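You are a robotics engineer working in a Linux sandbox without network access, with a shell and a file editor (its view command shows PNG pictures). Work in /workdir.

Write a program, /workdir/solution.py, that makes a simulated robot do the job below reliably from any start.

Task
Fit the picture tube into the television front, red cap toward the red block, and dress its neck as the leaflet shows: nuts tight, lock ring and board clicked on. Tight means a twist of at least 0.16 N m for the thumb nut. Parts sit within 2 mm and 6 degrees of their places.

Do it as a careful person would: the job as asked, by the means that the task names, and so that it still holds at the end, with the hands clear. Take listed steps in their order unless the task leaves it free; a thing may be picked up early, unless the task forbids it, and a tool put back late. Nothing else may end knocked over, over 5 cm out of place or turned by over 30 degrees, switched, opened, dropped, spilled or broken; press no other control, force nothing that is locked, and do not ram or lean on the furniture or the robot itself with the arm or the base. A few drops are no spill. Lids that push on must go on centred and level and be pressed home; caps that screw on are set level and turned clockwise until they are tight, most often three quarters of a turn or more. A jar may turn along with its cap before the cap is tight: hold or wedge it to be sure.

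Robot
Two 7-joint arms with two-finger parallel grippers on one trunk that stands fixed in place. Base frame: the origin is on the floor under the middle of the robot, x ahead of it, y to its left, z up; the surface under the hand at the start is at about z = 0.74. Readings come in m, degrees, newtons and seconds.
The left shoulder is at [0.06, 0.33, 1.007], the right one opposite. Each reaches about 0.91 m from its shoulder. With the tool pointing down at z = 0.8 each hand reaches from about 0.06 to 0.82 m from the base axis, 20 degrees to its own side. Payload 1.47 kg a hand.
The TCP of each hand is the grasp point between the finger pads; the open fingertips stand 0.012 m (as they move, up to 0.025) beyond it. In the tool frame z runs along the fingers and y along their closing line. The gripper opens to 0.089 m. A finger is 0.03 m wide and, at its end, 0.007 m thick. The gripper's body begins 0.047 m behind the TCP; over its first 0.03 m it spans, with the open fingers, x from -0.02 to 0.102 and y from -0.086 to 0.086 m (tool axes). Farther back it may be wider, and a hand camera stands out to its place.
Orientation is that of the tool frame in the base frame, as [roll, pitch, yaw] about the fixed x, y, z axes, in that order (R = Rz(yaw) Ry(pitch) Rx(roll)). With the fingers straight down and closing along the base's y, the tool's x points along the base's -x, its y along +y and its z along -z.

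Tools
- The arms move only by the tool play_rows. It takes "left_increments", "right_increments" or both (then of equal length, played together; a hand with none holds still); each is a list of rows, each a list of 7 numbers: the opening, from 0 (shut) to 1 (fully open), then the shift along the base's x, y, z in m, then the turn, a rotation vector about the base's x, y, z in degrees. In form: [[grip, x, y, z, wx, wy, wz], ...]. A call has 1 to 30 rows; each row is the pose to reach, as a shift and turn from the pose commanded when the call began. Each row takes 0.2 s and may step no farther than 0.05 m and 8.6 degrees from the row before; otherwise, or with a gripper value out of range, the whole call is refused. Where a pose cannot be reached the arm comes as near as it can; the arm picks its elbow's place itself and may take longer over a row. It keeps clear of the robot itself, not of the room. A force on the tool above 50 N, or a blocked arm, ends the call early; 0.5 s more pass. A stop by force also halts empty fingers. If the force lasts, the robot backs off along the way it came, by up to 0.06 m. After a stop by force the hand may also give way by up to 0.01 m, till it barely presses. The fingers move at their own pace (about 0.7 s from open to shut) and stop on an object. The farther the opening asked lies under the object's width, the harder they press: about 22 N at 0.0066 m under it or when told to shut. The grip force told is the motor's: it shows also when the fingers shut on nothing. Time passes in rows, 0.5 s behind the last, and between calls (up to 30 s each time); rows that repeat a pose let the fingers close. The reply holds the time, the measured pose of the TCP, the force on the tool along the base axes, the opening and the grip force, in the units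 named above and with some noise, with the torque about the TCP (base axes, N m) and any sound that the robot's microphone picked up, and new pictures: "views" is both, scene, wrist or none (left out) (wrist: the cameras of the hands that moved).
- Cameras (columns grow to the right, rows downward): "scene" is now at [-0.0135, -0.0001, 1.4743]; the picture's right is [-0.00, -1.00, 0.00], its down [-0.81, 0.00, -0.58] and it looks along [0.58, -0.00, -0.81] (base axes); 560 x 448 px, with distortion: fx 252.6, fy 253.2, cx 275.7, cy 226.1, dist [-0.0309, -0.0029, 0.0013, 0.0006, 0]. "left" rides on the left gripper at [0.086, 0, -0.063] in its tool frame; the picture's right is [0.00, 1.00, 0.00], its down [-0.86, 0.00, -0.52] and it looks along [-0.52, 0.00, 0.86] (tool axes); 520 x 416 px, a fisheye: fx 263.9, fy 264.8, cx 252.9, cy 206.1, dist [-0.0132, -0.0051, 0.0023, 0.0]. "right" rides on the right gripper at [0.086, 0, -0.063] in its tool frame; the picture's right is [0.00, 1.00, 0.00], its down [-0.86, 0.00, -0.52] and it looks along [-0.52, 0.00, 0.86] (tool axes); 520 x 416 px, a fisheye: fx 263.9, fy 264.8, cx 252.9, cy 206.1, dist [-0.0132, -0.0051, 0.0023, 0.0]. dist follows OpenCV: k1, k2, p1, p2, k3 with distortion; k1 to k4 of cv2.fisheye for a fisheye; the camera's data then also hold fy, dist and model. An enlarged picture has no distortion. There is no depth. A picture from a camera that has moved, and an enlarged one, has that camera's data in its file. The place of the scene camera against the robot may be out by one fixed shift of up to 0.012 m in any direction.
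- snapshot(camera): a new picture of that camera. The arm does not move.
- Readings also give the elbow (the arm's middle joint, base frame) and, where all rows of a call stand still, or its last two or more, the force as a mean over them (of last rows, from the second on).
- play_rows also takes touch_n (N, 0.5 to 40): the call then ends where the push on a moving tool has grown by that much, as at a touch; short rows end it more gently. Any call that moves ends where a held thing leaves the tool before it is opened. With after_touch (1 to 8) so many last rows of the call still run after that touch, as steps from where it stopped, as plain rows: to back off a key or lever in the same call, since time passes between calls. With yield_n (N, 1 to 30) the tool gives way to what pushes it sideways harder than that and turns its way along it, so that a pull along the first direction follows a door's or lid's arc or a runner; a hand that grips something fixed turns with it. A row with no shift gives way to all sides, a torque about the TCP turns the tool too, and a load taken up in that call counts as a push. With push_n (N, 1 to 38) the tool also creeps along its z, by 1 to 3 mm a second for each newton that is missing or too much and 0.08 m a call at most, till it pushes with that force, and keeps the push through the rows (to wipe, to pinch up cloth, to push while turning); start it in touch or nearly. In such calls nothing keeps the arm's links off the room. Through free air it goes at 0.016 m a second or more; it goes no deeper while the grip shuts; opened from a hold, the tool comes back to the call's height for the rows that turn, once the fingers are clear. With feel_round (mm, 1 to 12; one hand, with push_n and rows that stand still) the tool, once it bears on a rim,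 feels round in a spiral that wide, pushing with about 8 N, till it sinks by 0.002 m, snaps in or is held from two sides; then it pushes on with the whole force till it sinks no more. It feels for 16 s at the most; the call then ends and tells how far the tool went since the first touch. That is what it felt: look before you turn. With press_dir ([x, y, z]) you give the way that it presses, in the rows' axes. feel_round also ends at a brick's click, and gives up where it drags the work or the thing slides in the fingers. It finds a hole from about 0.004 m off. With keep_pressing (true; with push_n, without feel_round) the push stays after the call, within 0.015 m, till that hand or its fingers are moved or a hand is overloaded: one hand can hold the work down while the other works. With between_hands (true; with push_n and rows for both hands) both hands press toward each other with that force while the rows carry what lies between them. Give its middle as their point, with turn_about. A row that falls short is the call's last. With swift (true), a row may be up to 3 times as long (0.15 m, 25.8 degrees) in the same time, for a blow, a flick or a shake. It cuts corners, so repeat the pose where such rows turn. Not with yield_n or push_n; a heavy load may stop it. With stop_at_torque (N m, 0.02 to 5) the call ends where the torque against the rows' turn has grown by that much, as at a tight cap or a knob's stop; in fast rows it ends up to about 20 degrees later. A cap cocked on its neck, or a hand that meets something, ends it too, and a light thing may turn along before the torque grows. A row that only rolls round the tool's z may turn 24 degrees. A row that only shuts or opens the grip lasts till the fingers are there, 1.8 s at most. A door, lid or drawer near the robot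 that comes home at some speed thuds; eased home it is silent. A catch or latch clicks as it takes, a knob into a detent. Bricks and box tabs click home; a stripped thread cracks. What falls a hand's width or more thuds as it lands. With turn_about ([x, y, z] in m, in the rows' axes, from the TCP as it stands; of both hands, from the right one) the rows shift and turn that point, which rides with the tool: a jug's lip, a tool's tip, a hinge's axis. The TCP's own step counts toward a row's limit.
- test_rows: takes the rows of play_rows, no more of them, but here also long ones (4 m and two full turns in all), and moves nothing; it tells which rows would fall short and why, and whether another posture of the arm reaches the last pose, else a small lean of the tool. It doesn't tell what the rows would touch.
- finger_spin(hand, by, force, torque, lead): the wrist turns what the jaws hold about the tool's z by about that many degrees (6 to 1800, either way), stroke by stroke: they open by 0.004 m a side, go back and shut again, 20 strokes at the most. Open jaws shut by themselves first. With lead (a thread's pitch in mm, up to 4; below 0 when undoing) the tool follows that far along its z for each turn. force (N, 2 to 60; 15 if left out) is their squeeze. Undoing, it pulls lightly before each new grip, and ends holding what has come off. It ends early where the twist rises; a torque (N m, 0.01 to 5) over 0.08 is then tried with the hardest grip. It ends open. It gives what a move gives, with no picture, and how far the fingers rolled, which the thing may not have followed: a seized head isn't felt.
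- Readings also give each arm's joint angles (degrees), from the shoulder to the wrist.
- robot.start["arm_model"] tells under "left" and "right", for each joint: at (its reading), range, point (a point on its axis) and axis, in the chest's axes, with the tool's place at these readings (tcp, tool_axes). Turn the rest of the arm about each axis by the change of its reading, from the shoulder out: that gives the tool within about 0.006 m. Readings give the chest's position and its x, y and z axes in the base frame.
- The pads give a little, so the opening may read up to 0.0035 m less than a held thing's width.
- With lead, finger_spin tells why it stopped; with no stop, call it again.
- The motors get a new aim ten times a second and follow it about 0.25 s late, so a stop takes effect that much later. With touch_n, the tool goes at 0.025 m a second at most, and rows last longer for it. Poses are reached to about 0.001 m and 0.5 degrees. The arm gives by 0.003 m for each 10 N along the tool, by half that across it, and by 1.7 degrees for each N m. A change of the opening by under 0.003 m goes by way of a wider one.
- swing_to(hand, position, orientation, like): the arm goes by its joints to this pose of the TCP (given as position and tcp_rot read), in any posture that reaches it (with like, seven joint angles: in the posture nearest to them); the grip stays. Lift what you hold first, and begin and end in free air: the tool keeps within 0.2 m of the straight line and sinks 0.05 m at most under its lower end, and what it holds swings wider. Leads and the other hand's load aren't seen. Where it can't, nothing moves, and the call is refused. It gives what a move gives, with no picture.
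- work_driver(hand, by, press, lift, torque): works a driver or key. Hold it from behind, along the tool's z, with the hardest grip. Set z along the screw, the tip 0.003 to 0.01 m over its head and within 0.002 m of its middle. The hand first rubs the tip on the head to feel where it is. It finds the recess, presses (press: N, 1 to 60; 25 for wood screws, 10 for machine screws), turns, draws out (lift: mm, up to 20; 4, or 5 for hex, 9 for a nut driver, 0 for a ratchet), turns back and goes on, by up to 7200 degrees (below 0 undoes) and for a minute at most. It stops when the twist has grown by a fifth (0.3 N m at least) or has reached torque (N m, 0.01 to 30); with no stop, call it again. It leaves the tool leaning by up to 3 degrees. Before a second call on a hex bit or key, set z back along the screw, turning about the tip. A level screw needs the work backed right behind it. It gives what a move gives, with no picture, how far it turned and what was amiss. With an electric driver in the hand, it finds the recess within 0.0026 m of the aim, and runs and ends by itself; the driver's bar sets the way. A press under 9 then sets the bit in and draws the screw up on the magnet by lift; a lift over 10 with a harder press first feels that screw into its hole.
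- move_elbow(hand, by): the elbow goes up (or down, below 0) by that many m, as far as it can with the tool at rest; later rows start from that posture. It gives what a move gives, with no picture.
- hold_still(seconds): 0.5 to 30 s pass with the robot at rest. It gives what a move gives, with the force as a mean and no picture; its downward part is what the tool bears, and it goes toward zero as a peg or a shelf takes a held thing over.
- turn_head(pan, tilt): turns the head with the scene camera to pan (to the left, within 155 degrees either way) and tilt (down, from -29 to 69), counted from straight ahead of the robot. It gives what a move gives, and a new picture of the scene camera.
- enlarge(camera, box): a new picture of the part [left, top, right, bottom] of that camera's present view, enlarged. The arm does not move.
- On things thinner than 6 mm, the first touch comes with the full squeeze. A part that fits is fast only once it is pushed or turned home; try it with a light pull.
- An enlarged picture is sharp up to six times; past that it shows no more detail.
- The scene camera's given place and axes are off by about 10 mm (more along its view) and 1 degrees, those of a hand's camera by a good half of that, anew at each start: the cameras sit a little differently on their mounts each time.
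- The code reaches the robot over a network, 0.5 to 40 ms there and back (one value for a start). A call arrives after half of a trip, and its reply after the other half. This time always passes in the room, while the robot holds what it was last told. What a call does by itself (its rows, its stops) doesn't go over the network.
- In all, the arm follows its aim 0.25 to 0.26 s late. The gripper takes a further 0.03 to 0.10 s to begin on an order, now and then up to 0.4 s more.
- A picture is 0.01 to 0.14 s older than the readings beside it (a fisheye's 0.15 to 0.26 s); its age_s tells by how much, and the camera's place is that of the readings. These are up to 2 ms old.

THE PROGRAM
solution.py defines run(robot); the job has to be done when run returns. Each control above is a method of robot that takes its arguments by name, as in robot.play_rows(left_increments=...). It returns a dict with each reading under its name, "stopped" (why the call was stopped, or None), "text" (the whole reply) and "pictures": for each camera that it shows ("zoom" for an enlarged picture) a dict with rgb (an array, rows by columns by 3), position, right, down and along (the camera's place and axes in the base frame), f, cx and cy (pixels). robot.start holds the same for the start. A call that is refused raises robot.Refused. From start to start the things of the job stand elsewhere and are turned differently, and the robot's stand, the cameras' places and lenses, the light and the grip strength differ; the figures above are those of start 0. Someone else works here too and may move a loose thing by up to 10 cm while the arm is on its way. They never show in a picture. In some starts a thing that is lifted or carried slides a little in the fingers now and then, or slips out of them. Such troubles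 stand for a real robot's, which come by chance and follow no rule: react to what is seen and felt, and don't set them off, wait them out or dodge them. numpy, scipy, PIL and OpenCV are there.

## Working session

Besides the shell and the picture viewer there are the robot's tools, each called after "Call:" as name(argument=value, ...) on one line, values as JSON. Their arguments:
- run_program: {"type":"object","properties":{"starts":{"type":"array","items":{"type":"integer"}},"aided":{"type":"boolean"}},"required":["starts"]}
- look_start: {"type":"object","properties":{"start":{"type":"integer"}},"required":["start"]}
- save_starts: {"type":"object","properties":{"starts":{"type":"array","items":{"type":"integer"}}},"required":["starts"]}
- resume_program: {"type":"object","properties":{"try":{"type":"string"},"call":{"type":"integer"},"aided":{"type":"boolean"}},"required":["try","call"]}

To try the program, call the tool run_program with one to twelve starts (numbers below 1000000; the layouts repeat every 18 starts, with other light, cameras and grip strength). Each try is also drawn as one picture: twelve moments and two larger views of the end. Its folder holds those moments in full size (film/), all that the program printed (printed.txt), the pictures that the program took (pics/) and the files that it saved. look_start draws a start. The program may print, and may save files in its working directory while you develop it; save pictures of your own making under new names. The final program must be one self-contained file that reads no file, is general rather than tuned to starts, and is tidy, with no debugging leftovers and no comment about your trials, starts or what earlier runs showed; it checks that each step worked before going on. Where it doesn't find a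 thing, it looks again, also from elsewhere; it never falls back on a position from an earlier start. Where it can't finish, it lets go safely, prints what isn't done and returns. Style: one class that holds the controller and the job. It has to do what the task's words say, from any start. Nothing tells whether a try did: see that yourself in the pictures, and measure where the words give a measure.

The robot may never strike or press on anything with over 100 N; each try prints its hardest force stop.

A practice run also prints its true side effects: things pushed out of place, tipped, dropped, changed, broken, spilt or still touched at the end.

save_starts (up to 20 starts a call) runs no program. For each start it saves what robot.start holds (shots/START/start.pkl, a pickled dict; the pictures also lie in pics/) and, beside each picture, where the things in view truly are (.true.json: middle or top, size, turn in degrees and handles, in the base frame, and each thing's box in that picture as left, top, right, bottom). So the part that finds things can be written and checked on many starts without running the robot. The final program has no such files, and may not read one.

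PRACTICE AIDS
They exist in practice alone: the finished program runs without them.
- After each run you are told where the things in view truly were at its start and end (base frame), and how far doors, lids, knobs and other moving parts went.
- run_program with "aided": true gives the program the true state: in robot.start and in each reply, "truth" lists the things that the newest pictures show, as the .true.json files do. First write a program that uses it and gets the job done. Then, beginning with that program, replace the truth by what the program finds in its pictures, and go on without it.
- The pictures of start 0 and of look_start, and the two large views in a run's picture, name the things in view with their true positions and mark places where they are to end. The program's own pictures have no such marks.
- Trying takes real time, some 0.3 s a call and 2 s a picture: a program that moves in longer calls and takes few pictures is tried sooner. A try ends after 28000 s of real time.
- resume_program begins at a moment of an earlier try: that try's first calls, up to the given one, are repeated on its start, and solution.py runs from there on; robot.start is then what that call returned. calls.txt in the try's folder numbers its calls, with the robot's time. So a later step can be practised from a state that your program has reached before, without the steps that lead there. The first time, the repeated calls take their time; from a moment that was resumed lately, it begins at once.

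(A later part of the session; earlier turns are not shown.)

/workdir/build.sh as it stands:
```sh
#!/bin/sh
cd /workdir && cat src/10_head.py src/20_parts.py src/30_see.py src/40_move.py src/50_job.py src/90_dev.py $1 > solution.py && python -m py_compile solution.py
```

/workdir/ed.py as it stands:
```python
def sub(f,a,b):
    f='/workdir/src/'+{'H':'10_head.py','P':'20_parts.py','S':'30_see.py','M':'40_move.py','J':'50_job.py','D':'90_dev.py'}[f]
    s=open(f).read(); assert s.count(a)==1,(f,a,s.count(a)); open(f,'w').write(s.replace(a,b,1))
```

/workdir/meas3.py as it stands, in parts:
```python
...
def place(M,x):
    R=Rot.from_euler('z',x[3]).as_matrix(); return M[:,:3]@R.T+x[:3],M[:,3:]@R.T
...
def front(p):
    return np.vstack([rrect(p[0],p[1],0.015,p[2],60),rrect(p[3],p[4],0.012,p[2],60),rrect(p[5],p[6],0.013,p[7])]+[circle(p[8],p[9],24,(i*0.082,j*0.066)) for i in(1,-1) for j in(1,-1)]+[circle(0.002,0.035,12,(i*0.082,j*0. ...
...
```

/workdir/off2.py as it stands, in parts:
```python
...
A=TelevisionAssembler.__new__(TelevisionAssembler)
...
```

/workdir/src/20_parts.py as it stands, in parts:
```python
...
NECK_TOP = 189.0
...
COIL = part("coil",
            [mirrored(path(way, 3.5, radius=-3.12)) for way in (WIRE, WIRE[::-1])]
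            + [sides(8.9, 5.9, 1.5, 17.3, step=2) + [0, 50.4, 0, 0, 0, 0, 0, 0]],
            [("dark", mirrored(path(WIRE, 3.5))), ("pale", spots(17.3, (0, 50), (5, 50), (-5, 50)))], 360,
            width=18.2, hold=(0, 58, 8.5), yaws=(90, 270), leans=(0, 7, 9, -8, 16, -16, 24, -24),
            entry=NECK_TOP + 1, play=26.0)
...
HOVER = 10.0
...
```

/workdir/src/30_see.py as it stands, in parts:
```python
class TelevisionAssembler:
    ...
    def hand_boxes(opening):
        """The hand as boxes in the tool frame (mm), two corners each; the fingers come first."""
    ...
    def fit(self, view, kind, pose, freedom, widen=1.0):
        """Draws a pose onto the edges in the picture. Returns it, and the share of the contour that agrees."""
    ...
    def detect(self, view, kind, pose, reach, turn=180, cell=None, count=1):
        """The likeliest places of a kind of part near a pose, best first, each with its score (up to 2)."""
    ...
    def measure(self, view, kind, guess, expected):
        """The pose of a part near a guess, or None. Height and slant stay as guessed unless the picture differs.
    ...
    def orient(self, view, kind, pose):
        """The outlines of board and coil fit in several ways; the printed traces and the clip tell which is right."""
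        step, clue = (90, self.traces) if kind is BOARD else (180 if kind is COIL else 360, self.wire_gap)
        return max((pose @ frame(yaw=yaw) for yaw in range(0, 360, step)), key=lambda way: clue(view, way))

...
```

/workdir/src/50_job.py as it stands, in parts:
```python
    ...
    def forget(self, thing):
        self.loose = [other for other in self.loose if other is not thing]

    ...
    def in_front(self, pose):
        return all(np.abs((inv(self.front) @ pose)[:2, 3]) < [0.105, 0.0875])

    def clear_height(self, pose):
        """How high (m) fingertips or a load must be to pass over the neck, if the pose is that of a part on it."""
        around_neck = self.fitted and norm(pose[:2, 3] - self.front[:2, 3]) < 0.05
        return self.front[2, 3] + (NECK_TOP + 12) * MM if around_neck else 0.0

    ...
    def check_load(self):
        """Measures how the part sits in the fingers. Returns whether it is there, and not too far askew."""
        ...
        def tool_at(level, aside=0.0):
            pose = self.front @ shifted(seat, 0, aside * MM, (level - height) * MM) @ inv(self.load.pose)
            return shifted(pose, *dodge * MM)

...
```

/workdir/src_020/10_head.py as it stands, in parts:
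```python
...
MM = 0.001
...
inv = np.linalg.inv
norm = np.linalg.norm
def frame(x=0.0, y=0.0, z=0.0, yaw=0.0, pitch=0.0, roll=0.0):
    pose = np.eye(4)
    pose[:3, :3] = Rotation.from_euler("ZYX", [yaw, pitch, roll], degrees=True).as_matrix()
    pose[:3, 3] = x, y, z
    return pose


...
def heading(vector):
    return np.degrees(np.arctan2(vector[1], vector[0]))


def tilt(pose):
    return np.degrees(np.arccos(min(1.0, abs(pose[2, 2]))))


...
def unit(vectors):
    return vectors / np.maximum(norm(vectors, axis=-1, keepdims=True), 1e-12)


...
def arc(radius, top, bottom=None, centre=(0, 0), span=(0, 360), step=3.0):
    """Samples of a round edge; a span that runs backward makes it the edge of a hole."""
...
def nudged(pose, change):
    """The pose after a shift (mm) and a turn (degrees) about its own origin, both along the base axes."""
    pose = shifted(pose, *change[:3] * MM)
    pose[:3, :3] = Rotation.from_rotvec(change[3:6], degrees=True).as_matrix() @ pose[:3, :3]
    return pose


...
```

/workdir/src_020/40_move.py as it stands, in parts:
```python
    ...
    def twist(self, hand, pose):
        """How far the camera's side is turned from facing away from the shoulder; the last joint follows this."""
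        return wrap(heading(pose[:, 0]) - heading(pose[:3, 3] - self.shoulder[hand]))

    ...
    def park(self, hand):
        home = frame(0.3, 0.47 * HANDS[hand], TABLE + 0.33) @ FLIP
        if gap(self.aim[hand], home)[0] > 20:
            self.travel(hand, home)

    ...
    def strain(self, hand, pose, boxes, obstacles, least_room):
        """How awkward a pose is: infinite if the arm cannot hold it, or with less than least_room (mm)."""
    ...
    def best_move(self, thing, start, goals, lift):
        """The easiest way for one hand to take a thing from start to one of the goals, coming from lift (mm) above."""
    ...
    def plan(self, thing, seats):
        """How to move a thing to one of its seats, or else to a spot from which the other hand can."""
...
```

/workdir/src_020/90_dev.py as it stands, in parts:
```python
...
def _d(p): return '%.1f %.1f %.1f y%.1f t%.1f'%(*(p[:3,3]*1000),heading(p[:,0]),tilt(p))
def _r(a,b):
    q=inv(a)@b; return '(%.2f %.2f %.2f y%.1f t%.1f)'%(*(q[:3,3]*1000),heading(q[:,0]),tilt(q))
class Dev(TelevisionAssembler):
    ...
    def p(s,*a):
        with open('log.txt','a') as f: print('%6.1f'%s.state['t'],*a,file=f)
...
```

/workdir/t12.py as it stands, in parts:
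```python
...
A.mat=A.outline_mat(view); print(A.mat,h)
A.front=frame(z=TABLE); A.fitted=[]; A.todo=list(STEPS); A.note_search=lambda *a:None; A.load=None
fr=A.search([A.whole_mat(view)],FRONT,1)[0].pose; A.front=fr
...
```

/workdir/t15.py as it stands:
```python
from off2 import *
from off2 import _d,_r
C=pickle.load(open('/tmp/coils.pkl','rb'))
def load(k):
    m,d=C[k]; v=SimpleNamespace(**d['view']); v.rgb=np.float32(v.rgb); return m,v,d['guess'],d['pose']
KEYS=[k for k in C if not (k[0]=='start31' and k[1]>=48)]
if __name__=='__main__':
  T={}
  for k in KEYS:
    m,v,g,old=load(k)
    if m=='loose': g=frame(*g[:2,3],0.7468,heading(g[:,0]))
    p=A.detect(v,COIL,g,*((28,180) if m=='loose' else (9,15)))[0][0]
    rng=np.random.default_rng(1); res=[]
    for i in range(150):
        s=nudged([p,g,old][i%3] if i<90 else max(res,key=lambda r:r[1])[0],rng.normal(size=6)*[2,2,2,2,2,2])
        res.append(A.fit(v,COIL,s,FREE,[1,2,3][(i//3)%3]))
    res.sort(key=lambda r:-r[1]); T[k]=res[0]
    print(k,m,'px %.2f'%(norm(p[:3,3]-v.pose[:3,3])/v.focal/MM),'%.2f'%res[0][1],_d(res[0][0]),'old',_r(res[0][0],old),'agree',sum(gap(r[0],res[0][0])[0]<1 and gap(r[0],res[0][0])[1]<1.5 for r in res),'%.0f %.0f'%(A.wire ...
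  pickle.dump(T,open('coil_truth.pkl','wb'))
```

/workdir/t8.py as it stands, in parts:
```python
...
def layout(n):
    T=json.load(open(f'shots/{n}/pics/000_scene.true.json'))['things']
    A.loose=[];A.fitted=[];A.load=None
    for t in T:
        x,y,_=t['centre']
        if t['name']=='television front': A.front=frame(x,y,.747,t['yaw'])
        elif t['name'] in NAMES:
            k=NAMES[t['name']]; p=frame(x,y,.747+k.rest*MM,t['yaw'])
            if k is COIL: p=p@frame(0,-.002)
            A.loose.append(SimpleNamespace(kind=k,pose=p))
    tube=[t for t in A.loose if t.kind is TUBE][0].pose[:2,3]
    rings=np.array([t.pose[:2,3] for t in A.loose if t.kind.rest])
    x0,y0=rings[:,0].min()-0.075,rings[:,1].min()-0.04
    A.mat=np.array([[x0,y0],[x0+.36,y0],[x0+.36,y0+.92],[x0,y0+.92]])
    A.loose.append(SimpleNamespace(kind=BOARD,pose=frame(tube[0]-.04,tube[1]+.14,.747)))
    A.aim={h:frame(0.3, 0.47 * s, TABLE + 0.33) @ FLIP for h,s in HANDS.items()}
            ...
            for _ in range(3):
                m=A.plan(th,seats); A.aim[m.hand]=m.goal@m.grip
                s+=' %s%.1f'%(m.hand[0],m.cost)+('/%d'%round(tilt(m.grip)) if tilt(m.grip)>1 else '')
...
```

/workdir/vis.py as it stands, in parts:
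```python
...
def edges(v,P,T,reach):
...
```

View /workdir/pics/m.png

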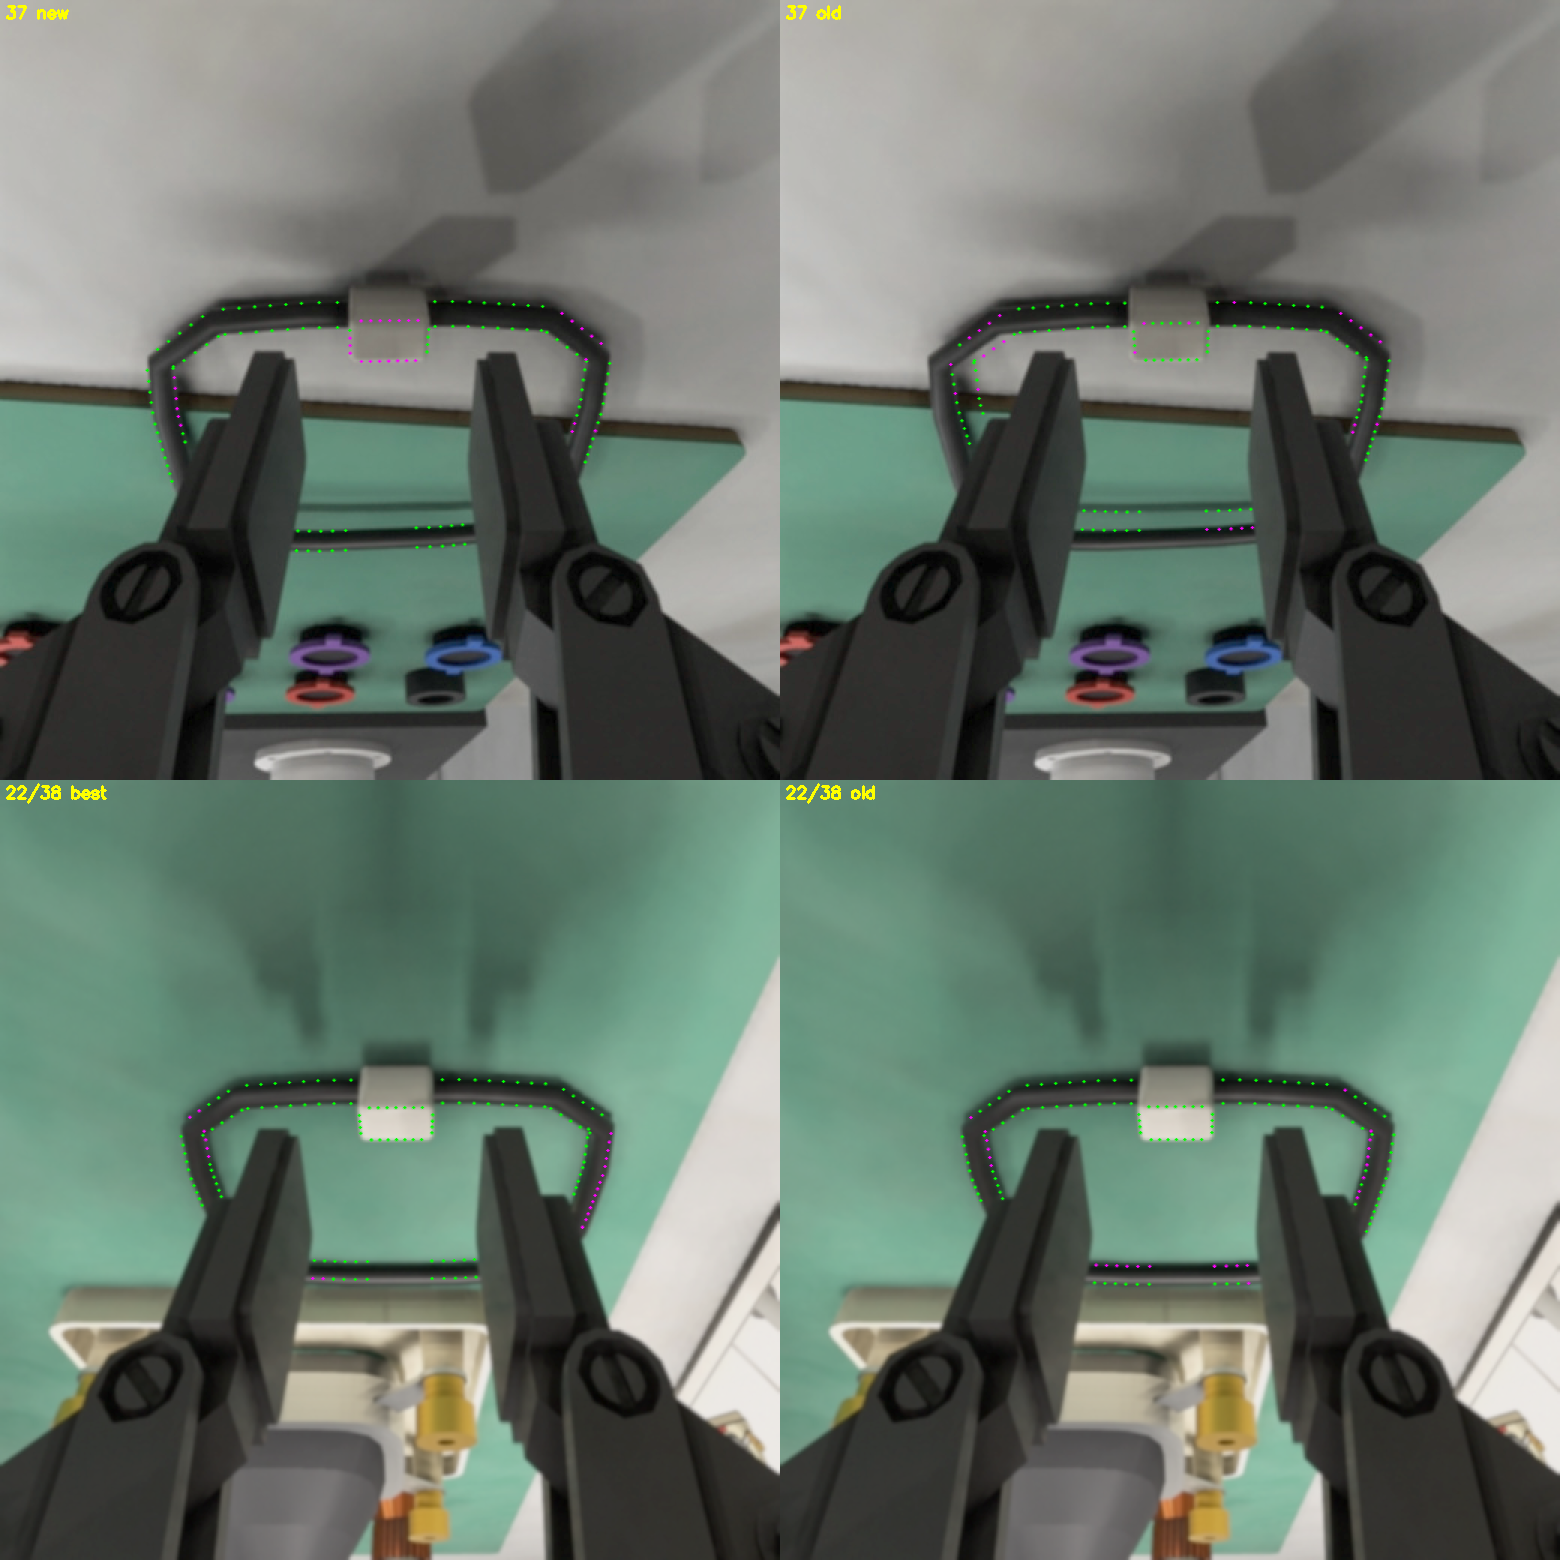

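```bash
cd /workdir; python - <<'E'
from ed import sub
# parts
sub('P','''    the force that seats it, and rest the height at which it waits over the mat.
''','''    the force that seats it, rest the height at which it waits over the mat, drop how far over its seat it is
    let go, play how far aside it may come down, and standoff the room under the fingers when it is looked at.
''')
sub('P','''                 rest=0.0, drop=0.0, snaps=False, play=0.0, bright=False, reaches=(max(1.5, radius / 35), 1.5, 1.0, 0.6, 0.4))''',
'''                 rest=0.0, drop=0.0, play=0.0, standoff=25.0, snaps=False, bright=False,
                 reaches=(max(1.5, radius / 35), 1.5, 1.0, 0.6, 0.4))''')
sub('P','''leans=(0, 7, 9, -8, 16, -16, 24, -24),
            entry=NECK_TOP + 1, play=26.0)''','''leans=(0, 7, -8, 9, 11, -16, 16, -24, 24),
            entry=NECK_TOP + 1, play=26.0, standoff=140.0)''')
sub('P','FREE_RUN = 2090.0','FREE_RUN = 2120.0')
# seeing
sub('S','''self.fit(view, kind, start, freedom), key=lambda fit: fit[1])''','''self.fit(view, kind, start, freedom, widen), key=lambda fit: fit[1])''')
sub('S','''            start = nudged(best[0] if index % 3 else pose, jolt @ unit(freedom) * size)
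''','''            start = nudged(best[0] if index % 3 else pose, jolt @ unit(freedom) * size)
            widen = 2.5 if kind is COIL and index % 2 else 1.0
''')
sub('S','''        pose, score = self.detect(view, kind, guess, *((9, 15) if expected else (28, 180)))[0]
''','''        level = frame(*guess[:3, 3], heading(guess[:, 0]))
        pose, score = self.detect(view, kind, *((guess, 9, 15) if expected else (level, 28, 180)))[0]
''')
sub('S','''Height and slant stay as guessed unless the picture differs.''','''It keeps its height and slant unless the picture differs.''')
sub('S','''        self.load = None
        self.clicked''','''        self.load = None
        self.busy = None
        self.clicked''')
# moving
sub('M','''        shapes = [np.vstack([kind.edges[::3]] + [arc(*solid, step=6) for solid in kind.solids]) for kind, _ in things]
''','''        shapes = [np.vstack([kind.edges[::3]] + [arc(radius, z, step=6) for radius, top in kind.solids
                                                 for z in np.arange(top, top / 2, -12)]) for kind, _ in things]
''')
sub('M','''            self.park(other)
        return''','''            self.park(other)
        self.busy = hand
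        return''')
sub('M','''            cost = abs(lean) / 8 + abs(self.twist(hand, start @ grip) - self.twist(hand, self.aim[hand])) / 500
''','''            turn = abs(self.twist(hand, start @ grip) - self.twist(hand, self.aim[hand]))
            cost = abs(lean) / 8 + turn / 500 + 0.5 * (hand != self.busy)
''')
sub('M','''    def free_spots(self, thing, near):''','''    def on_mat(self, kind, place):
        """Whether a part would lie flat on the mat there, clear of the television."""
        inside = cv2.pointPolygonTest(np.float32(self.mat), place.tolist(), True)
        return inside > (0.5 * kind.radius + 10) * MM and norm(place - self.front[:2, 3]) > 0.12

    def free_spots(self, thing, near):''')
sub('M','''            on_mat = cv2.pointPolygonTest(np.float32(self.mat), place.tolist(), True) > (0.5 * kind.radius + 10) * MM
''','')
sub('M','''            if on_mat and norm(place - self.front[:2, 3]) > 0.12 and (norm(nearby - place, axis=1) > 0.045).all():''','''            if self.on_mat(kind, place) and (norm(nearby - place, axis=1) > 0.045).all():''')
sub('M','''        """How to move a thing to one of its seats, or else to a spot from which the other hand can."""''','''        """How to move a thing to one of its seats, or else to a spot from which that can be done; or None."""''')
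sub('M','''        if not relays:
            raise RuntimeError(f"no hand can bring the {thing.kind.name} to its place")
        return min(relays, key=lambda move: move.cost)''','''        return min(relays, key=lambda move: move.cost, default=None)''')
# job
sub('J','''is not to be found")''','''is not to be found within reach")''')
sub('J','''        top = max(thing.pose[2, 3] + (kind.height + 25) * MM, self.clear_height(thing.pose))''','''        top = max(thing.pose[2, 3] + (kind.height + kind.standoff) * MM, self.clear_height(thing.pose))''')
sub('J','''        for _ in range(4):
            move = self.plan(thing, seats)
            above =''','''        for _ in range(4):
            move = self.plan(thing, seats)
            if move is None:
                break
            above =''')
sub('J','''            if pose is None:
                self.forget(thing)
                return None
            thing.pose, seen_by, self.searches = pose, move.hand, 0
        return None''','''            if pose is None:
                break
            thing.pose, seen_by, self.searches = pose, move.hand, 0
        self.forget(thing)
        return None''')
sub('J','''Returns the planned move, or None if it is gone."""''','''Returns the planned move, or None if it is lost."""''')
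sub('J','''self.load = SimpleNamespace(hand=hand, thing=thing, pose=inv(move.grip))''','''self.load = SimpleNamespace(hand=hand, thing=thing, grip=move.grip, pose=inv(move.grip))''')
sub('J','''        return tilt(self.load.pose) < max(np.abs(kind.leans)) + 7''','''        return tilt(self.load.pose @ self.load.grip) < (15 if any(kind.leans) else 7)''')
sub('J','''chain([spot] * (not self.in_front(spot)), others)''','''chain([spot] * self.on_mat(kind, spot[:2, 3]), others)''')
sub('M','''        return inside > (0.5 * kind.radius + 10) * MM and norm(place - self.front[:2, 3]) > 0.12''','''        return bool(inside > (0.5 * kind.radius + 10) * MM and norm(place - self.front[:2, 3]) > 0.12)''')
sub('J','''            if not self.check_load():
                return False
            self.track_front''','''            if not self.check_load():
                return False
            if self.strain(hand, tool_at(height + kind.drop), boxes, obstacles, 2 if kind is COIL else -4) == np.inf:
                return False
            self.track_front''')
sub('J','''        height, dodge = seat[2, 3] / MM, np.zeros(2)
''','''        height, dodge = seat[2, 3] / MM, np.zeros(2)
        boxes, obstacles = self.hand_boxes(kind.width), self.obstacles(self.load.thing)
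''')
sub('J','''        seat = frame(*np.add(place, self.neck) * MM)''','''        seat = frame(*(place + self.neck * (0.5 if kind is COIL else 1.0)) * MM)''')
sub('J','tolerance = 0.75','tolerance = 0.7')
sub('J','tolerance + 0.125','tolerance + 0.1')
sub('D',"""m=super().plan(thing,seats)
""","""m=super().plan(thing,seats)
        if m is None: s.p('plan NONE',thing.kind.name,_d(thing.pose)); return m
""")
E
sed -i "s/A.loose=\[\];A.fitted=\[\];A.load=None/A.loose=[];A.fitted=[];A.load=None;A.busy='left'/; s/m=A.plan(th,seats); A.aim\[m.hand\]=m.goal@m.grip/m=A.plan(th,seats)\n                if m is None: raise RuntimeError\n                A.aim[m.hand]=m.goal@m.grip; A.busy=m.hand/" t8.py; time python t8.py; sed -i 's/A.load=None/A.load=None; A.busy="left"/' t12.py; python t12.py | grep "coil\|left 90\|right 90"
```

```text
0 448.0 53.0 747.0 y86.0 t0.0 coil r6.0/9 | purp r6.1 | purp r5.0 | red  r3.9
1 565.0 15.0 747.0 y-90.0 t0.0 coil r5.4/7 | purp r6.1 | purp r5.1 | red  r4.0
2 515.0 65.0 747.0 y-90.0 t0.0 coil r6.9/9 | purp r6.1 | purp r5.1 | red  r4.0
3 465.0 15.0 747.0 y-90.0 t0.0 coil r3.9> l3.7/9 | purp r6.1 | purp r5.1 | red  r3.9
4 515.0 173.0 747.0 y-90.0 t0.0 coil r5.7> l3.9/9 | purp l6.3 | purp l5.4 | red  l4.2 | red  l3.4
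5 515.0 165.0 747.0 y-90.0 t0.0 coil r8.8> l3.8/9 | purp l6.3 | purp l5.4 | red  l4.2 | red  l3.3
6 515.0 65.0 747.0 y-90.0 t0.0 coil r3.7/9 | purp r6.1 | purp r5.1 | red  r4.0
7 465.0 15.0 747.0 y-90.0 t0.0 coil r11.6/9 | purp r6.0 | purp r5.1 | red  r3.9
8 465.0 166.0 747.0 y-90.0 t0.0 coil l3.9/9 | purp r6.2 | purp r5.1 | red  r4.0 | red  r3.1
9 465.0 15.0 747.0 y-90.0 t0.0 coil r4.9/9 | purp r6.1 | purp r5.1 | red  r3.9
10 615.0 65.0 747.0 y-90.0 t0.0 coil r7.6/8> l6.1/7 | yoke r3.6/8 | purp l6.7 | purp r6.5/8 | red  l4.6 | red  r4.6/8
11 461.0 21.0 747.0 y-90.0 t0.0 coil r5.2/9 | purp r6.1 | purp r5.1 | red  r3.9 | red  r3.9
12 565.0 65.0 747.0 y-90.0 t0.0 coil r7.5/24> l3.5/9 | purp l6.3 | purp r5.5 | red  r4.0
13 479.0 168.0 747.0 y-116.0 t0.0 coil r7.0/9 | purp r6.0 | purp r5.0 | red  r3.9
14 510.0 75.0 747.0 y-90.0 t0.0 coil r4.1/9 | purp r6.2 | purp r5.1 | red  r4.0
15 495.0 59.0 747.0 y58.0 t0.0 coil r5.2> r3.7/9 | purp r6.1 | purp r4.9 | red  r3.8
16 452.0 101.0 747.0 y135.0 t0.0 coil r4.0> l3.8/9 | purp l6.3 | purp l5.1 | red  l3.9 | red  l3.1
17 507.0 169.0 747.0 y-90.0 t0.0 coil l7.8/24 | purp l6.4 | purp l5.4 | red  l4.2 | red  l3.4
coil 766.1 -288.3 746.8 y111.6 t0.0
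left 90 0 pick spare -189 tw -114 [82. 35.] | seat spare 55 hi 19 tw 24 [-9. 24.]
left 90 7 pick spare -176 tw -114 [68. 44.] | seat spare 25 hi -10 tw 23 [ 5. 11.]
left 90 -8 pick spare -205 tw -114 [98. 20.] | seat spare 90 hi 55 tw 24 [-15.  41.]
left 90 9 pick spare -172 tw -114 [63. 44.] | seat spare 16 hi -19 tw 23 [8. 8.]
left 90 11 pick spare -169 tw -114 [59. 45.] | seat spare 8 hi -27 tw 23 [9. 4.]
left 90 -16 pick spare -221 tw -114 [100.   0.] | seat spare 124 hi 91 tw 24 [-15.  59.]
left 90 16 pick spare -161 tw -114 [48. 45.] | seat spare -13 hi -46 tw 23 [10. -6.]
left 90 -24 pick spare -239 tw -115 [100. -20.] | seat spare 156 hi 127 tw 24 [-23.  78.]
left 90 24 pick spare -150 tw -113 [29. 46.] | seat spare -46 hi -75 tw 23 [ 10. -25.]
right 90 0 pick spare 72 tw -160 [82. 35.] | seat spare -5 hi -42 tw -33 [-9. 24.]
right 90 7 pick spare 103 tw -160 [68. 44.] | seat spare -33 hi -69 tw -33 [ 5. 11.]
right 90 -8 pick spare 37 tw -160 [98. 20.] | seat spare 26 hi -9 tw -33 [-15.  41.]
right 90 9 pick spare 112 tw -160 [63. 44.] | seat spare -41 hi -76 tw -33 [8. 8.]
right 90 11 pick spare 121 tw -160 [59. 45.] | seat spare -49 hi -84 tw -32 [9. 4.]
right 90 -16 pick spare 2 tw -160 [100.   0.] | seat spare 57 hi 24 tw -33 [-15.  59.]
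right 90 16 pick spare 142 tw -160 [48. 45.] | seat spare -69 hi -102 tw -32 [10. -6.]
right 90 -24 pick spare -32 tw -160 [100. -20.] | seat spare 86 hi 56 tw -33 [-23.  78.]
right 90 24 pick spare 175 tw -160 [29. 46.] | seat spare -99 hi -129 tw -32 [ 10. -25.]
real	0m55.472s
user	0m55.401s
sys	0m0.168s
```

```bash
cd /workdir; python - <<'E'
from ed import sub
sub('M','''cost = abs(lean) / 8 + turn / 500''','''cost = abs(lean) / 8 + max(0, abs(lean) - 14) + turn / 500''')
E
python t8.py | cut -c1-90; cat > t17.py <<'E'
from t15 import *
from t15 import _d,_r
T=pickle.load(open('coil_truth.pkl','rb'))
A.note=lambda *a:None
for k in KEYS:
    m,v,g,old=load(k)
    if m=='loose': g=frame(*g[:2,3],0.7468,heading(g[:,0]))
    t=time.time(); p=A.measure(v,COIL,g,m!='loose')
    if p is not None and m=='loose': p=A.orient(v,COIL,p)
    print(k,m,None if p is None else _r(T[k][0],p),'%.1fs'%(time.time()-t))
E
python t17.py
```

```text
0 448.0 53.0 747.0 y86.0 t0.0 coil r6.0/9 | purp r6.1 | purp r5.0 | red  r3.9
1 565.0 15.0 747.0 y-90.0 t0.0 coil r5.4/7 | purp r6.1 | purp r5.1 | red  r4.0
2 515.0 65.0 747.0 y-90.0 t0.0 coil r6.9/9 | purp r6.1 | purp r5.1 | red  r4.0
3 465.0 15.0 747.0 y-90.0 t0.0 coil r3.9> l3.7/9 | purp r6.1 | purp r5.1 | red  r3.9
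4 515.0 173.0 747.0 y-90.0 t0.0 coil r5.7> l3.9/9 | purp l6.3 | purp l5.4 | red  l4.2 | re
5 515.0 165.0 747.0 y-90.0 t0.0 coil r8.8> l3.8/9 | purp l6.3 | purp l5.4 | red  l4.2 | re
6 515.0 65.0 747.0 y-90.0 t0.0 coil r3.7/9 | purp r6.1 | purp r5.1 | red  r4.0
7 465.0 15.0 747.0 y-90.0 t0.0 coil r11.6/9 | purp r6.0 | purp r5.1 | red  r3.9
8 465.0 166.0 747.0 y-90.0 t0.0 coil l3.9/9 | purp r6.2 | purp r5.1 | red  r4.0 | red  r3.
9 465.0 15.0 747.0 y-90.0 t0.0 coil r4.9/9 | purp r6.1 | purp r5.1 | red  r3.9
10 615.0 65.0 747.0 y-90.0 t0.0 coil r7.6/8> l6.1/7 | yoke r3.6/8 | purp l6.7 | purp r6.5/
11 461.0 21.0 747.0 y-90.0 t0.0 coil r5.2/9 | purp r6.1 | purp r5.1 | red  r3.9 | red  r3.
12 565.0 65.0 747.0 y-90.0 t0.0 coil r7.8/8> l3.5/9 | purp l6.3 | purp r5.5 | red  r4.0
13 479.0 168.0 747.0 y-116.0 t0.0 coil r7.0/9 | purp r6.0 | purp r5.0 | red  r3.9
14 510.0 75.0 747.0 y-90.0 t0.0 coil r4.1/9 | purp r6.2 | purp r5.1 | red  r4.0
15 495.0 59.0 747.0 y58.0 t0.0 coil r5.2> r3.7/9 | purp r6.1 | purp r4.9 | red  r3.8
16 452.0 101.0 747.0 y135.0 t0.0 coil r4.0> l3.8/9 | purp l6.3 | purp l5.1 | red  l3.9 | r
17 507.0 169.0 747.0 y-90.0 t0.0 coil l17.8/24 | purp l6.4 | purp l5.4 | red  l4.2 | red  
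('start3', 43) loose (-0.03 -0.01 -0.00 y0.0 t0.1) 7.2s
('start3', 44) loose (-0.07 -0.47 0.84 y-0.1 t1.5) 7.5s
('start3', 45) held (-0.04 -0.71 -0.49 y0.0 t0.1) 6.6s
('start3', 47) seat (0.02 -0.16 -0.40 y0.0 t0.3) 7.6s
('start21', 33) loose (0.01 0.02 -0.34 y-0.0 t0.3) 7.3s
('start21', 34) loose (-0.04 -0.46 0.38 y-0.1 t0.9) 6.7s
('start21', 35) held (0.18 0.41 0.03 y0.1 t0.3) 6.9s
('start21', 36) loose (-0.00 -0.37 -0.60 y-0.0 t0.3) 8.0s
('start21', 37) held (0.03 -0.09 -0.24 y-0.0 t0.2) 6.6s
('start21', 39) held (-0.10 0.25 0.06 y-0.1 t0.1) 6.3s
('start21', 41) held (0.17 -1.03 -0.33 y0.4 t0.5) 6.6s
('start21', 42) loose (-0.08 -0.37 -0.66 y-0.1 t0.3) 7.0s
('start21', 43) held (-0.12 0.27 -0.24 y-0.1 t0.4) 7.3s
('start21', 45) seat (-0.00 0.00 -0.12 y-0.0 t0.4) 7.7s
('start22', 35) loose (-0.03 0.03 -0.52 y-0.0 t0.1) 7.3s
('start22', 36) loose (0.01 -0.22 -0.37 y0.1 t0.3) 6.2s
('start22', 37) held (0.10 -0.22 -0.11 y-0.7 t0.2) 6.4s
('start22', 38) loose (0.01 -0.02 -0.02 y0.0 t0.0) 6.7s
('start22', 39) held (0.11 0.50 -0.00 y-0.2 t0.5) 6.3s
('start22', 41) seat (-0.00 0.03 -0.16 y-0.0 t0.3) 6.9s
('start31', 39) loose (-0.01 -0.05 -0.03 y0.0 t0.0) 6.0s
('start31', 40) held (0.00 -0.00 0.02 y0.0 t0.0) 5.6s
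('start31', 42) held (-0.01 -0.03 -0.01 y-0.0 t0.0) 6.3s
('start31', 44) held (0.00 -0.01 0.00 y0.0 t0.0) 5.6s
('start31', 46) held (0.00 -0.00 0.00 y-0.0 t0.0) 5.6s
('start43', 35) loose (-0.04 0.07 -0.19 y-0.0 t0.3) 5.7s
('start43', 36) loose (0.00 0.00 0.00 y0.0 t0.0) 6.1s
('start43', 37) loose (-2.77 4.64 7.88 y-1.8 t3.5) 6.2s
('start43', 38) held (0.01 -0.02 0.08 y0.0 t0.1) 6.0s
('start43', 39) held (-0.01 0.04 0.06 y0.6 t0.4) 4.7s
('start43', 41) held (-0.02 -0.07 -0.10 y-0.7 t0.4) 6.4s
('start43', 43) held (0.09 0.08 -0.01 y-0.9 t0.6) 6.5s
('start43', 45) seat (0.01 -0.06 -0.42 y0.0 t0.3) 7.7s
('start43', 47) seat (0.20 -0.10 -0.54 y0.1 t0.2) 7.6s
('start43', 48) seat (0.01 0.01 -0.20 y0.0 t0.3) 7.3s
('start43', 49) held (0.03 0.01 0.02 y0.0 t0.0) 6.7s
('start43', 50) held (-0.02 -0.07 -0.01 y-0.0 t0.0) 6.3s
('start43', 52) seat (-0.01 -0.08 -0.20 y0.0 t0.2) 6.4s
```

```bash
cd /workdir; python - <<'E'
from ed import sub
sub('M','''        move = self.best_move(thing, thing.pose, goals, lift)
        if move.cost < np.inf:
            move.seat = seats[move.index]
            return move
        relays = []
        for spot in islice(self.free_spots(thing, self.front[:2, 3] * [0.7, 0.5]), 600):
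            move = self.best_move(thing, thing.pose, [spot], HOVER)
            if move.cost < np.inf:
                move.cost, move.seat = move.cost + self.best_move(thing, spot, goals, lift).cost, None
                relays += [move] if move.cost < np.inf else []
            if len(relays) == 25:
                break
        return min(relays, key=lambda move: move.cost, default=None)''','''        direct, moves = self.best_move(thing, thing.pose, goals, lift), []
        if direct.cost < np.inf:
            direct.seat = seats[direct.index]
            moves.append(direct)
        for spot in islice(self.free_spots(thing, self.front[:2, 3] * [0.7, 0.5]), 600):
            if direct.cost < 12 or len(moves) == 25:
                break
            move = self.best_move(thing, thing.pose, [spot], HOVER)
            if move.cost < np.inf:
                move.cost, move.seat = move.cost + self.best_move(thing, spot, goals, lift).cost, None
                moves += [move] if move.cost < np.inf else []
        return min(moves, key=lambda move: move.cost, default=None)''')
E
python t8.py | cut -c1-90; ./build.sh
```

```text
0 448.0 53.0 747.0 y86.0 t0.0 coil r6.0/9 | purp r6.1 | purp r5.0 | red  r3.9
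1 565.0 15.0 747.0 y-90.0 t0.0 coil r5.4/7 | purp r6.1 | purp r5.1 | red  r4.0
2 515.0 65.0 747.0 y-90.0 t0.0 coil r6.9/9 | purp r6.1 | purp r5.1 | red  r4.0
3 465.0 15.0 747.0 y-90.0 t0.0 coil r3.9> l3.7/9 | purp r6.1 | purp r5.1 | red  r3.9
4 515.0 173.0 747.0 y-90.0 t0.0 coil r5.7> l3.9/9 | purp l6.3 | purp l5.4 | red  l4.2 | re
5 515.0 165.0 747.0 y-90.0 t0.0 coil r8.8> l3.8/9 | purp l6.3 | purp l5.4 | red  l4.2 | re
6 515.0 65.0 747.0 y-90.0 t0.0 coil r3.7/9 | purp r6.1 | purp r5.1 | red  r4.0
7 465.0 15.0 747.0 y-90.0 t0.0 coil r11.6/9 | purp r6.0 | purp r5.1 | red  r3.9
8 465.0 166.0 747.0 y-90.0 t0.0 coil l3.9/9 | purp r6.2 | purp r5.1 | red  r4.0 | red  r3.
9 465.0 15.0 747.0 y-90.0 t0.0 coil r4.9/9 | purp r6.1 | purp r5.1 | red  r3.9
10 615.0 65.0 747.0 y-90.0 t0.0 coil r7.6/8> l6.1/7 | yoke r3.6/8 | purp l6.7 | purp r6.5/
11 461.0 21.0 747.0 y-90.0 t0.0 coil r5.2/9 | purp r6.1 | purp r5.1 | red  r3.9 | red  r3.
12 565.0 65.0 747.0 y-90.0 t0.0 coil r7.8/8> l3.5/9 | purp l6.3 | purp r5.5 | red  r4.0
13 479.0 168.0 747.0 y-116.0 t0.0 coil r7.0/9 | purp r6.0 | purp r5.0 | red  r3.9
14 510.0 75.0 747.0 y-90.0 t0.0 coil r4.1/9 | purp r6.2 | purp r5.1 | red  r4.0
15 495.0 59.0 747.0 y58.0 t0.0 coil r5.2> r3.7/9 | purp r6.1 | purp r4.9 | red  r3.8
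16 452.0 101.0 747.0 y135.0 t0.0 coil r4.0> l3.8/9 | purp l6.3 | purp l5.1 | red  l3.9 | r
17 507.0 169.0 747.0 y-90.0 t0.0 coil r4.2> l3.8/9 | purp l6.4 | purp l5.4 | red  l4.2 | r
```

Call:
run_program(starts=[64,48,51,52])

```text
start 64: the program ran to its end; ended at 572 s after 250 calls; force stops 0; side effects: none; picture: runs/021_start64/film.png
truly, at the start (base frame, m): television front middle [0.615, 0.065, 0.764], turned -90.0 degrees; picture tube middle [0.635, 0.325, 0.839], turned -90.0 degrees; degaussing coil middle [0.77, -0.288, 0.754], turned 115.0 degrees; deflection yoke middle [0.684, -0.1, 0.781], turned 124.0 degrees; purple magnet ring middle [0.49, -0.19, 0.756], turned 0.0 degrees; purple magnet ring middle [0.565, -0.26, 0.756], turned 0.0 degrees; red magnet ring middle [0.565, -0.12, 0.756], turned 0.0 degrees; red magnet ring middle [0.49, -0.26, 0.756], turned 0.0 degrees; blue magnet ring middle [0.565, -0.33, 0.756], turned 0.0 degrees; blue magnet ring middle [0.49, -0.12, 0.756], turned 0.0 degrees; spacer ring middle [0.565, -0.19, 0.756], turned -90.0 degrees; thumb nut middle [0.49, 0.415, 0.757], turned -90.0 degrees; thumb nut middle [0.49, 0.355, 0.757], turned -90.0 degrees; thumb nut middle [0.474, 0.3, 0.757], turned -30.0 degrees; thumb nut middle [0.49, 0.235, 0.757], turned -90.0 degrees; lock ring middle [0.49, -0.33, 0.753], turned -90.0 degrees
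truly, at the end (base frame, m): television front middle [0.616, 0.066, 0.764], turned -90.0 degrees; picture tube middle [0.616, 0.066, 0.843], turned -90.0 degrees; degaussing coil middle [0.77, -0.288, 0.754], turned 115.0 degrees; deflection yoke middle [0.684, -0.1, 0.781], turned 124.0 degrees; purple magnet ring middle [0.49, -0.19, 0.756], turned 0.0 degrees; purple magnet ring middle [0.565, -0.26, 0.756], turned 0.0 degrees; red magnet ring middle [0.565, -0.12, 0.756], turned 0.0 degrees; red magnet ring middle [0.49, -0.26, 0.756], turned 0.0 degrees; blue magnet ring middle [0.565, -0.33, 0.756], turned 0.0 degrees; blue magnet ring middle [0.49, -0.12, 0.756], turned 0.0 degrees; spacer ring middle [0.565, -0.19, 0.756], turned -90.0 degrees; thumb nut middle [0.55, 0.148, 0.783], turned -157.0 degrees; thumb nut middle [0.732, 0.191, 0.757], turned -140.0 degrees; thumb nut middle [0.469, 0.28, 0.758], turned -12.0 degrees; thumb nut middle [0.681, -0.016, 0.783], turned 171.0 degrees; lock ring middle [0.49, -0.33, 0.753], turned -90.0 degrees
Stopped: a thumb nut does not come tight. Not done: thumb nut, thumb nut, coil, yoke, purple ring, purple ring, red ring, red ring, blue ring, blue ring, spacer, lock ring, board.

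start 48: the program ran to its end; ended at 1327 s after 569 calls; force stops 0; side effects: none; picture: runs/021_start48/film.png
truly, at the start (base frame, m): television front middle [0.565, 0.065, 0.764], turned -90.0 degrees; picture tube middle [0.585, 0.325, 0.839], turned -90.0 degrees; degaussing coil middle [0.657, -0.375, 0.755], turned -72.0 degrees; deflection yoke middle [0.424, -0.051, 0.781], turned -97.0 degrees; purple magnet ring middle [0.44, -0.19, 0.756], turned 0.0 degrees; purple magnet ring middle [0.515, -0.26, 0.756], turned 0.0 degrees; red magnet ring middle [0.515, -0.12, 0.756], turned 0.0 degrees; red magnet ring middle [0.44, -0.26, 0.756], turned 0.0 degrees; blue magnet ring middle [0.515, -0.33, 0.756], turned 0.0 degrees; blue magnet ring middle [0.44, -0.12, 0.756], turned 0.0 degrees; spacer ring middle [0.515, -0.19, 0.756], turned -90.0 degrees; thumb nut middle [0.44, 0.415, 0.757], turned -90.0 degrees; thumb nut middle [0.448, 0.369, 0.757], turned 75.0 degrees; thumb nut middle [0.44, 0.295, 0.757], turned -90.0 degrees; thumb nut middle [0.44, 0.235, 0.757], turned -90.0 degrees; lock ring middle [0.423, -0.344, 0.753], turned 23.0 degrees
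truly, at the end (base frame, m): television front middle [0.565, 0.067, 0.764], turned -91.0 degrees; picture tube middle [0.565, 0.067, 0.843], turned -91.0 degrees; degaussing coil middle [0.568, 0.066, 0.789], turned -91.0 degrees; deflection yoke middle [0.566, 0.067, 0.859], turned -69.0 degrees; purple magnet ring middle [0.566, 0.067, 0.869], turned 89.0 degrees; purple magnet ring middle [0.566, 0.067, 0.866], turned 89.0 degrees; red magnet ring middle [0.566, 0.067, 0.875], turned 89.0 degrees; red magnet ring middle [0.566, 0.067, 0.872], turned 89.0 degrees; blue magnet ring middle [0.566, 0.067, 0.881], turned 89.0 degrees; blue magnet ring middle [0.566, 0.066, 0.878], turned 91.0 degrees; spacer ring middle [0.565, 0.067, 0.884], turned -65.0 degrees; thumb nut middle [0.501, 0.15, 0.783], turned -157.0 degrees; thumb nut middle [0.498, -0.014, 0.783], turned -12.0 degrees; thumb nut middle [0.633, 0.147, 0.783], turned -77.0 degrees; thumb nut middle [0.63, -0.017, 0.783], turned -130.0 degrees; lock ring middle [0.565, 0.067, 0.894], turned 51.0 degrees

start 51: the program ran to its end; ended at 1192 s after 476 calls; force stops 0; side effects: none; picture: runs/021_start51/film.png
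truly, at the start (base frame, m): television front middle [0.495, 0.059, 0.764], turned 58.0 degrees; picture tube middle [0.535, 0.325, 0.839], turned -90.0 degrees; degaussing coil middle [0.582, -0.33, 0.755], turned 73.0 degrees; deflection yoke middle [0.563, -0.142, 0.781], turned -166.0 degrees; purple magnet ring middle [0.39, -0.19, 0.756], turned 0.0 degrees; purple magnet ring middle [0.465, -0.26, 0.756], turned 0.0 degrees; red magnet ring middle [0.465, -0.12, 0.756], turned 0.0 degrees; red magnet ring middle [0.39, -0.26, 0.756], turned 0.0 degrees; blue magnet ring middle [0.465, -0.33, 0.756], turned 0.0 degrees; blue magnet ring middle [0.39, -0.12, 0.756], turned 0.0 degrees; spacer ring middle [0.465, -0.19, 0.756], turned -90.0 degrees; thumb nut middle [0.39, 0.415, 0.757], turned -90.0 degrees; thumb nut middle [0.39, 0.355, 0.757], turned -90.0 degrees; thumb nut middle [0.37, 0.308, 0.757], turned -125.0 degrees; thumb nut middle [0.379, 0.253, 0.757], turned -35.0 degrees; lock ring middle [0.39, -0.33, 0.753], turned -90.0 degrees
truly, at the end (base frame, m): television front middle [0.494, 0.059, 0.764], turned 58.0 degrees; picture tube middle [0.494, 0.059, 0.843], turned 58.0 degrees; degaussing coil middle [0.492, 0.06, 0.789], turned 57.0 degrees; deflection yoke middle [0.493, 0.059, 0.859], turned -139.0 degrees; purple magnet ring middle [0.493, 0.059, 0.869], turned 56.0 degrees; purple magnet ring middle [0.493, 0.059, 0.866], turned 56.0 degrees; red magnet ring middle [0.465, -0.12, 0.756], turned 0.0 degrees; red magnet ring middle [0.39, -0.26, 0.756], turned 0.0 degrees; blue magnet ring middle [0.465, -0.33, 0.756], turned 0.0 degrees; blue magnet ring middle [0.39, -0.12, 0.756], turned 0.0 degrees; spacer ring middle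 [0.465, -0.19, 0.756], turned -90.0 degrees; thumb nut middle [0.593, 0.093, 0.783], turned -162.0 degrees; thumb nut middle [0.505, -0.046, 0.783], turned -161.0 degrees; thumb nut middle [0.482, 0.164, 0.783], turned -103.0 degrees; thumb nut middle [0.394, 0.025, 0.783], turned -61.0 degrees; lock ring middle [0.39, -0.33, 0.753], turned -90.0 degrees
Stopped: the purple ring is not to be found within reach. Not done: purple ring, red ring, red ring, blue ring, blue ring, spacer, lock ring, board.

start 52: the program ran to its end; ended at 1570 s after 648 calls; force stops 0; side effects: none; picture: runs/021_start52/film.png
truly, at the start (base frame, m): television front middle [0.452, 0.101, 0.764], turned 136.0 degrees; picture tube middle [0.501, 0.364, 0.839], turned -162.0 degrees; degaussing coil middle [0.572, -0.249, 0.755], turned 145.0 degrees; deflection yoke middle [0.535, -0.1, 0.781], turned -90.0 degrees; purple magnet ring middle [0.34, -0.14, 0.756], turned 0.0 degrees; purple magnet ring middle [0.415, -0.21, 0.756], turned 0.0 degrees; red magnet ring middle [0.415, -0.07, 0.756], turned 0.0 degrees; red magnet ring middle [0.34, -0.21, 0.756], turned 0.0 degrees; blue magnet ring middle [0.415, -0.28, 0.756], turned 0.0 degrees; blue magnet ring middle [0.34, -0.07, 0.756], turned 0.0 degrees; spacer ring middle [0.415, -0.14, 0.756], turned -90.0 degrees; thumb nut middle [0.34, 0.465, 0.757], turned -90.0 degrees; thumb nut middle [0.328, 0.405, 0.757], turned -150.0 degrees; thumb nut middle [0.32, 0.346, 0.757], turned 152.0 degrees; thumb nut middle [0.34, 0.285, 0.757], turned -90.0 degrees; lock ring middle [0.34, -0.28, 0.753], turned -90.0 degrees
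truly, at the end (base frame, m): television front middle [0.452, 0.104, 0.764], turned 135.0 degrees; picture tube middle [0.452, 0.103, 0.843], turned 135.0 degrees; degaussing coil middle [0.45, 0.101, 0.789], turned 135.0 degrees; deflection yoke middle [0.452, 0.103, 0.859], turned -75.0 degrees; purple magnet ring middle [0.452, 0.103, 0.866], turned -44.0 degrees; purple magnet ring middle [0.452, 0.103, 0.869], turned -44.0 degrees; red magnet ring middle [0.452, 0.103, 0.875], turned -46.0 degrees; red magnet ring middle [0.452, 0.103, 0.872], turned -46.0 degrees; blue magnet ring middle [0.452, 0.103, 0.878], turned 135.0 degrees; blue magnet ring middle [0.453, 0.103, 0.881], turned -45.0 degrees; spacer ring middle [0.453, 0.104, 0.884], turned -74.0 degrees; thumb nut middle [0.557, 0.093, 0.783], turned -169.0 degrees; thumb nut middle [0.463, -0.001, 0.783], turned 130.0 degrees; thumb nut middle [0.441, 0.209, 0.783], turned 100.0 degrees; thumb nut middle [0.347, 0.115, 0.783], turned -141.0 degrees; lock ring middle [0.452, 0.103, 0.894], turned -46.0 degrees
```

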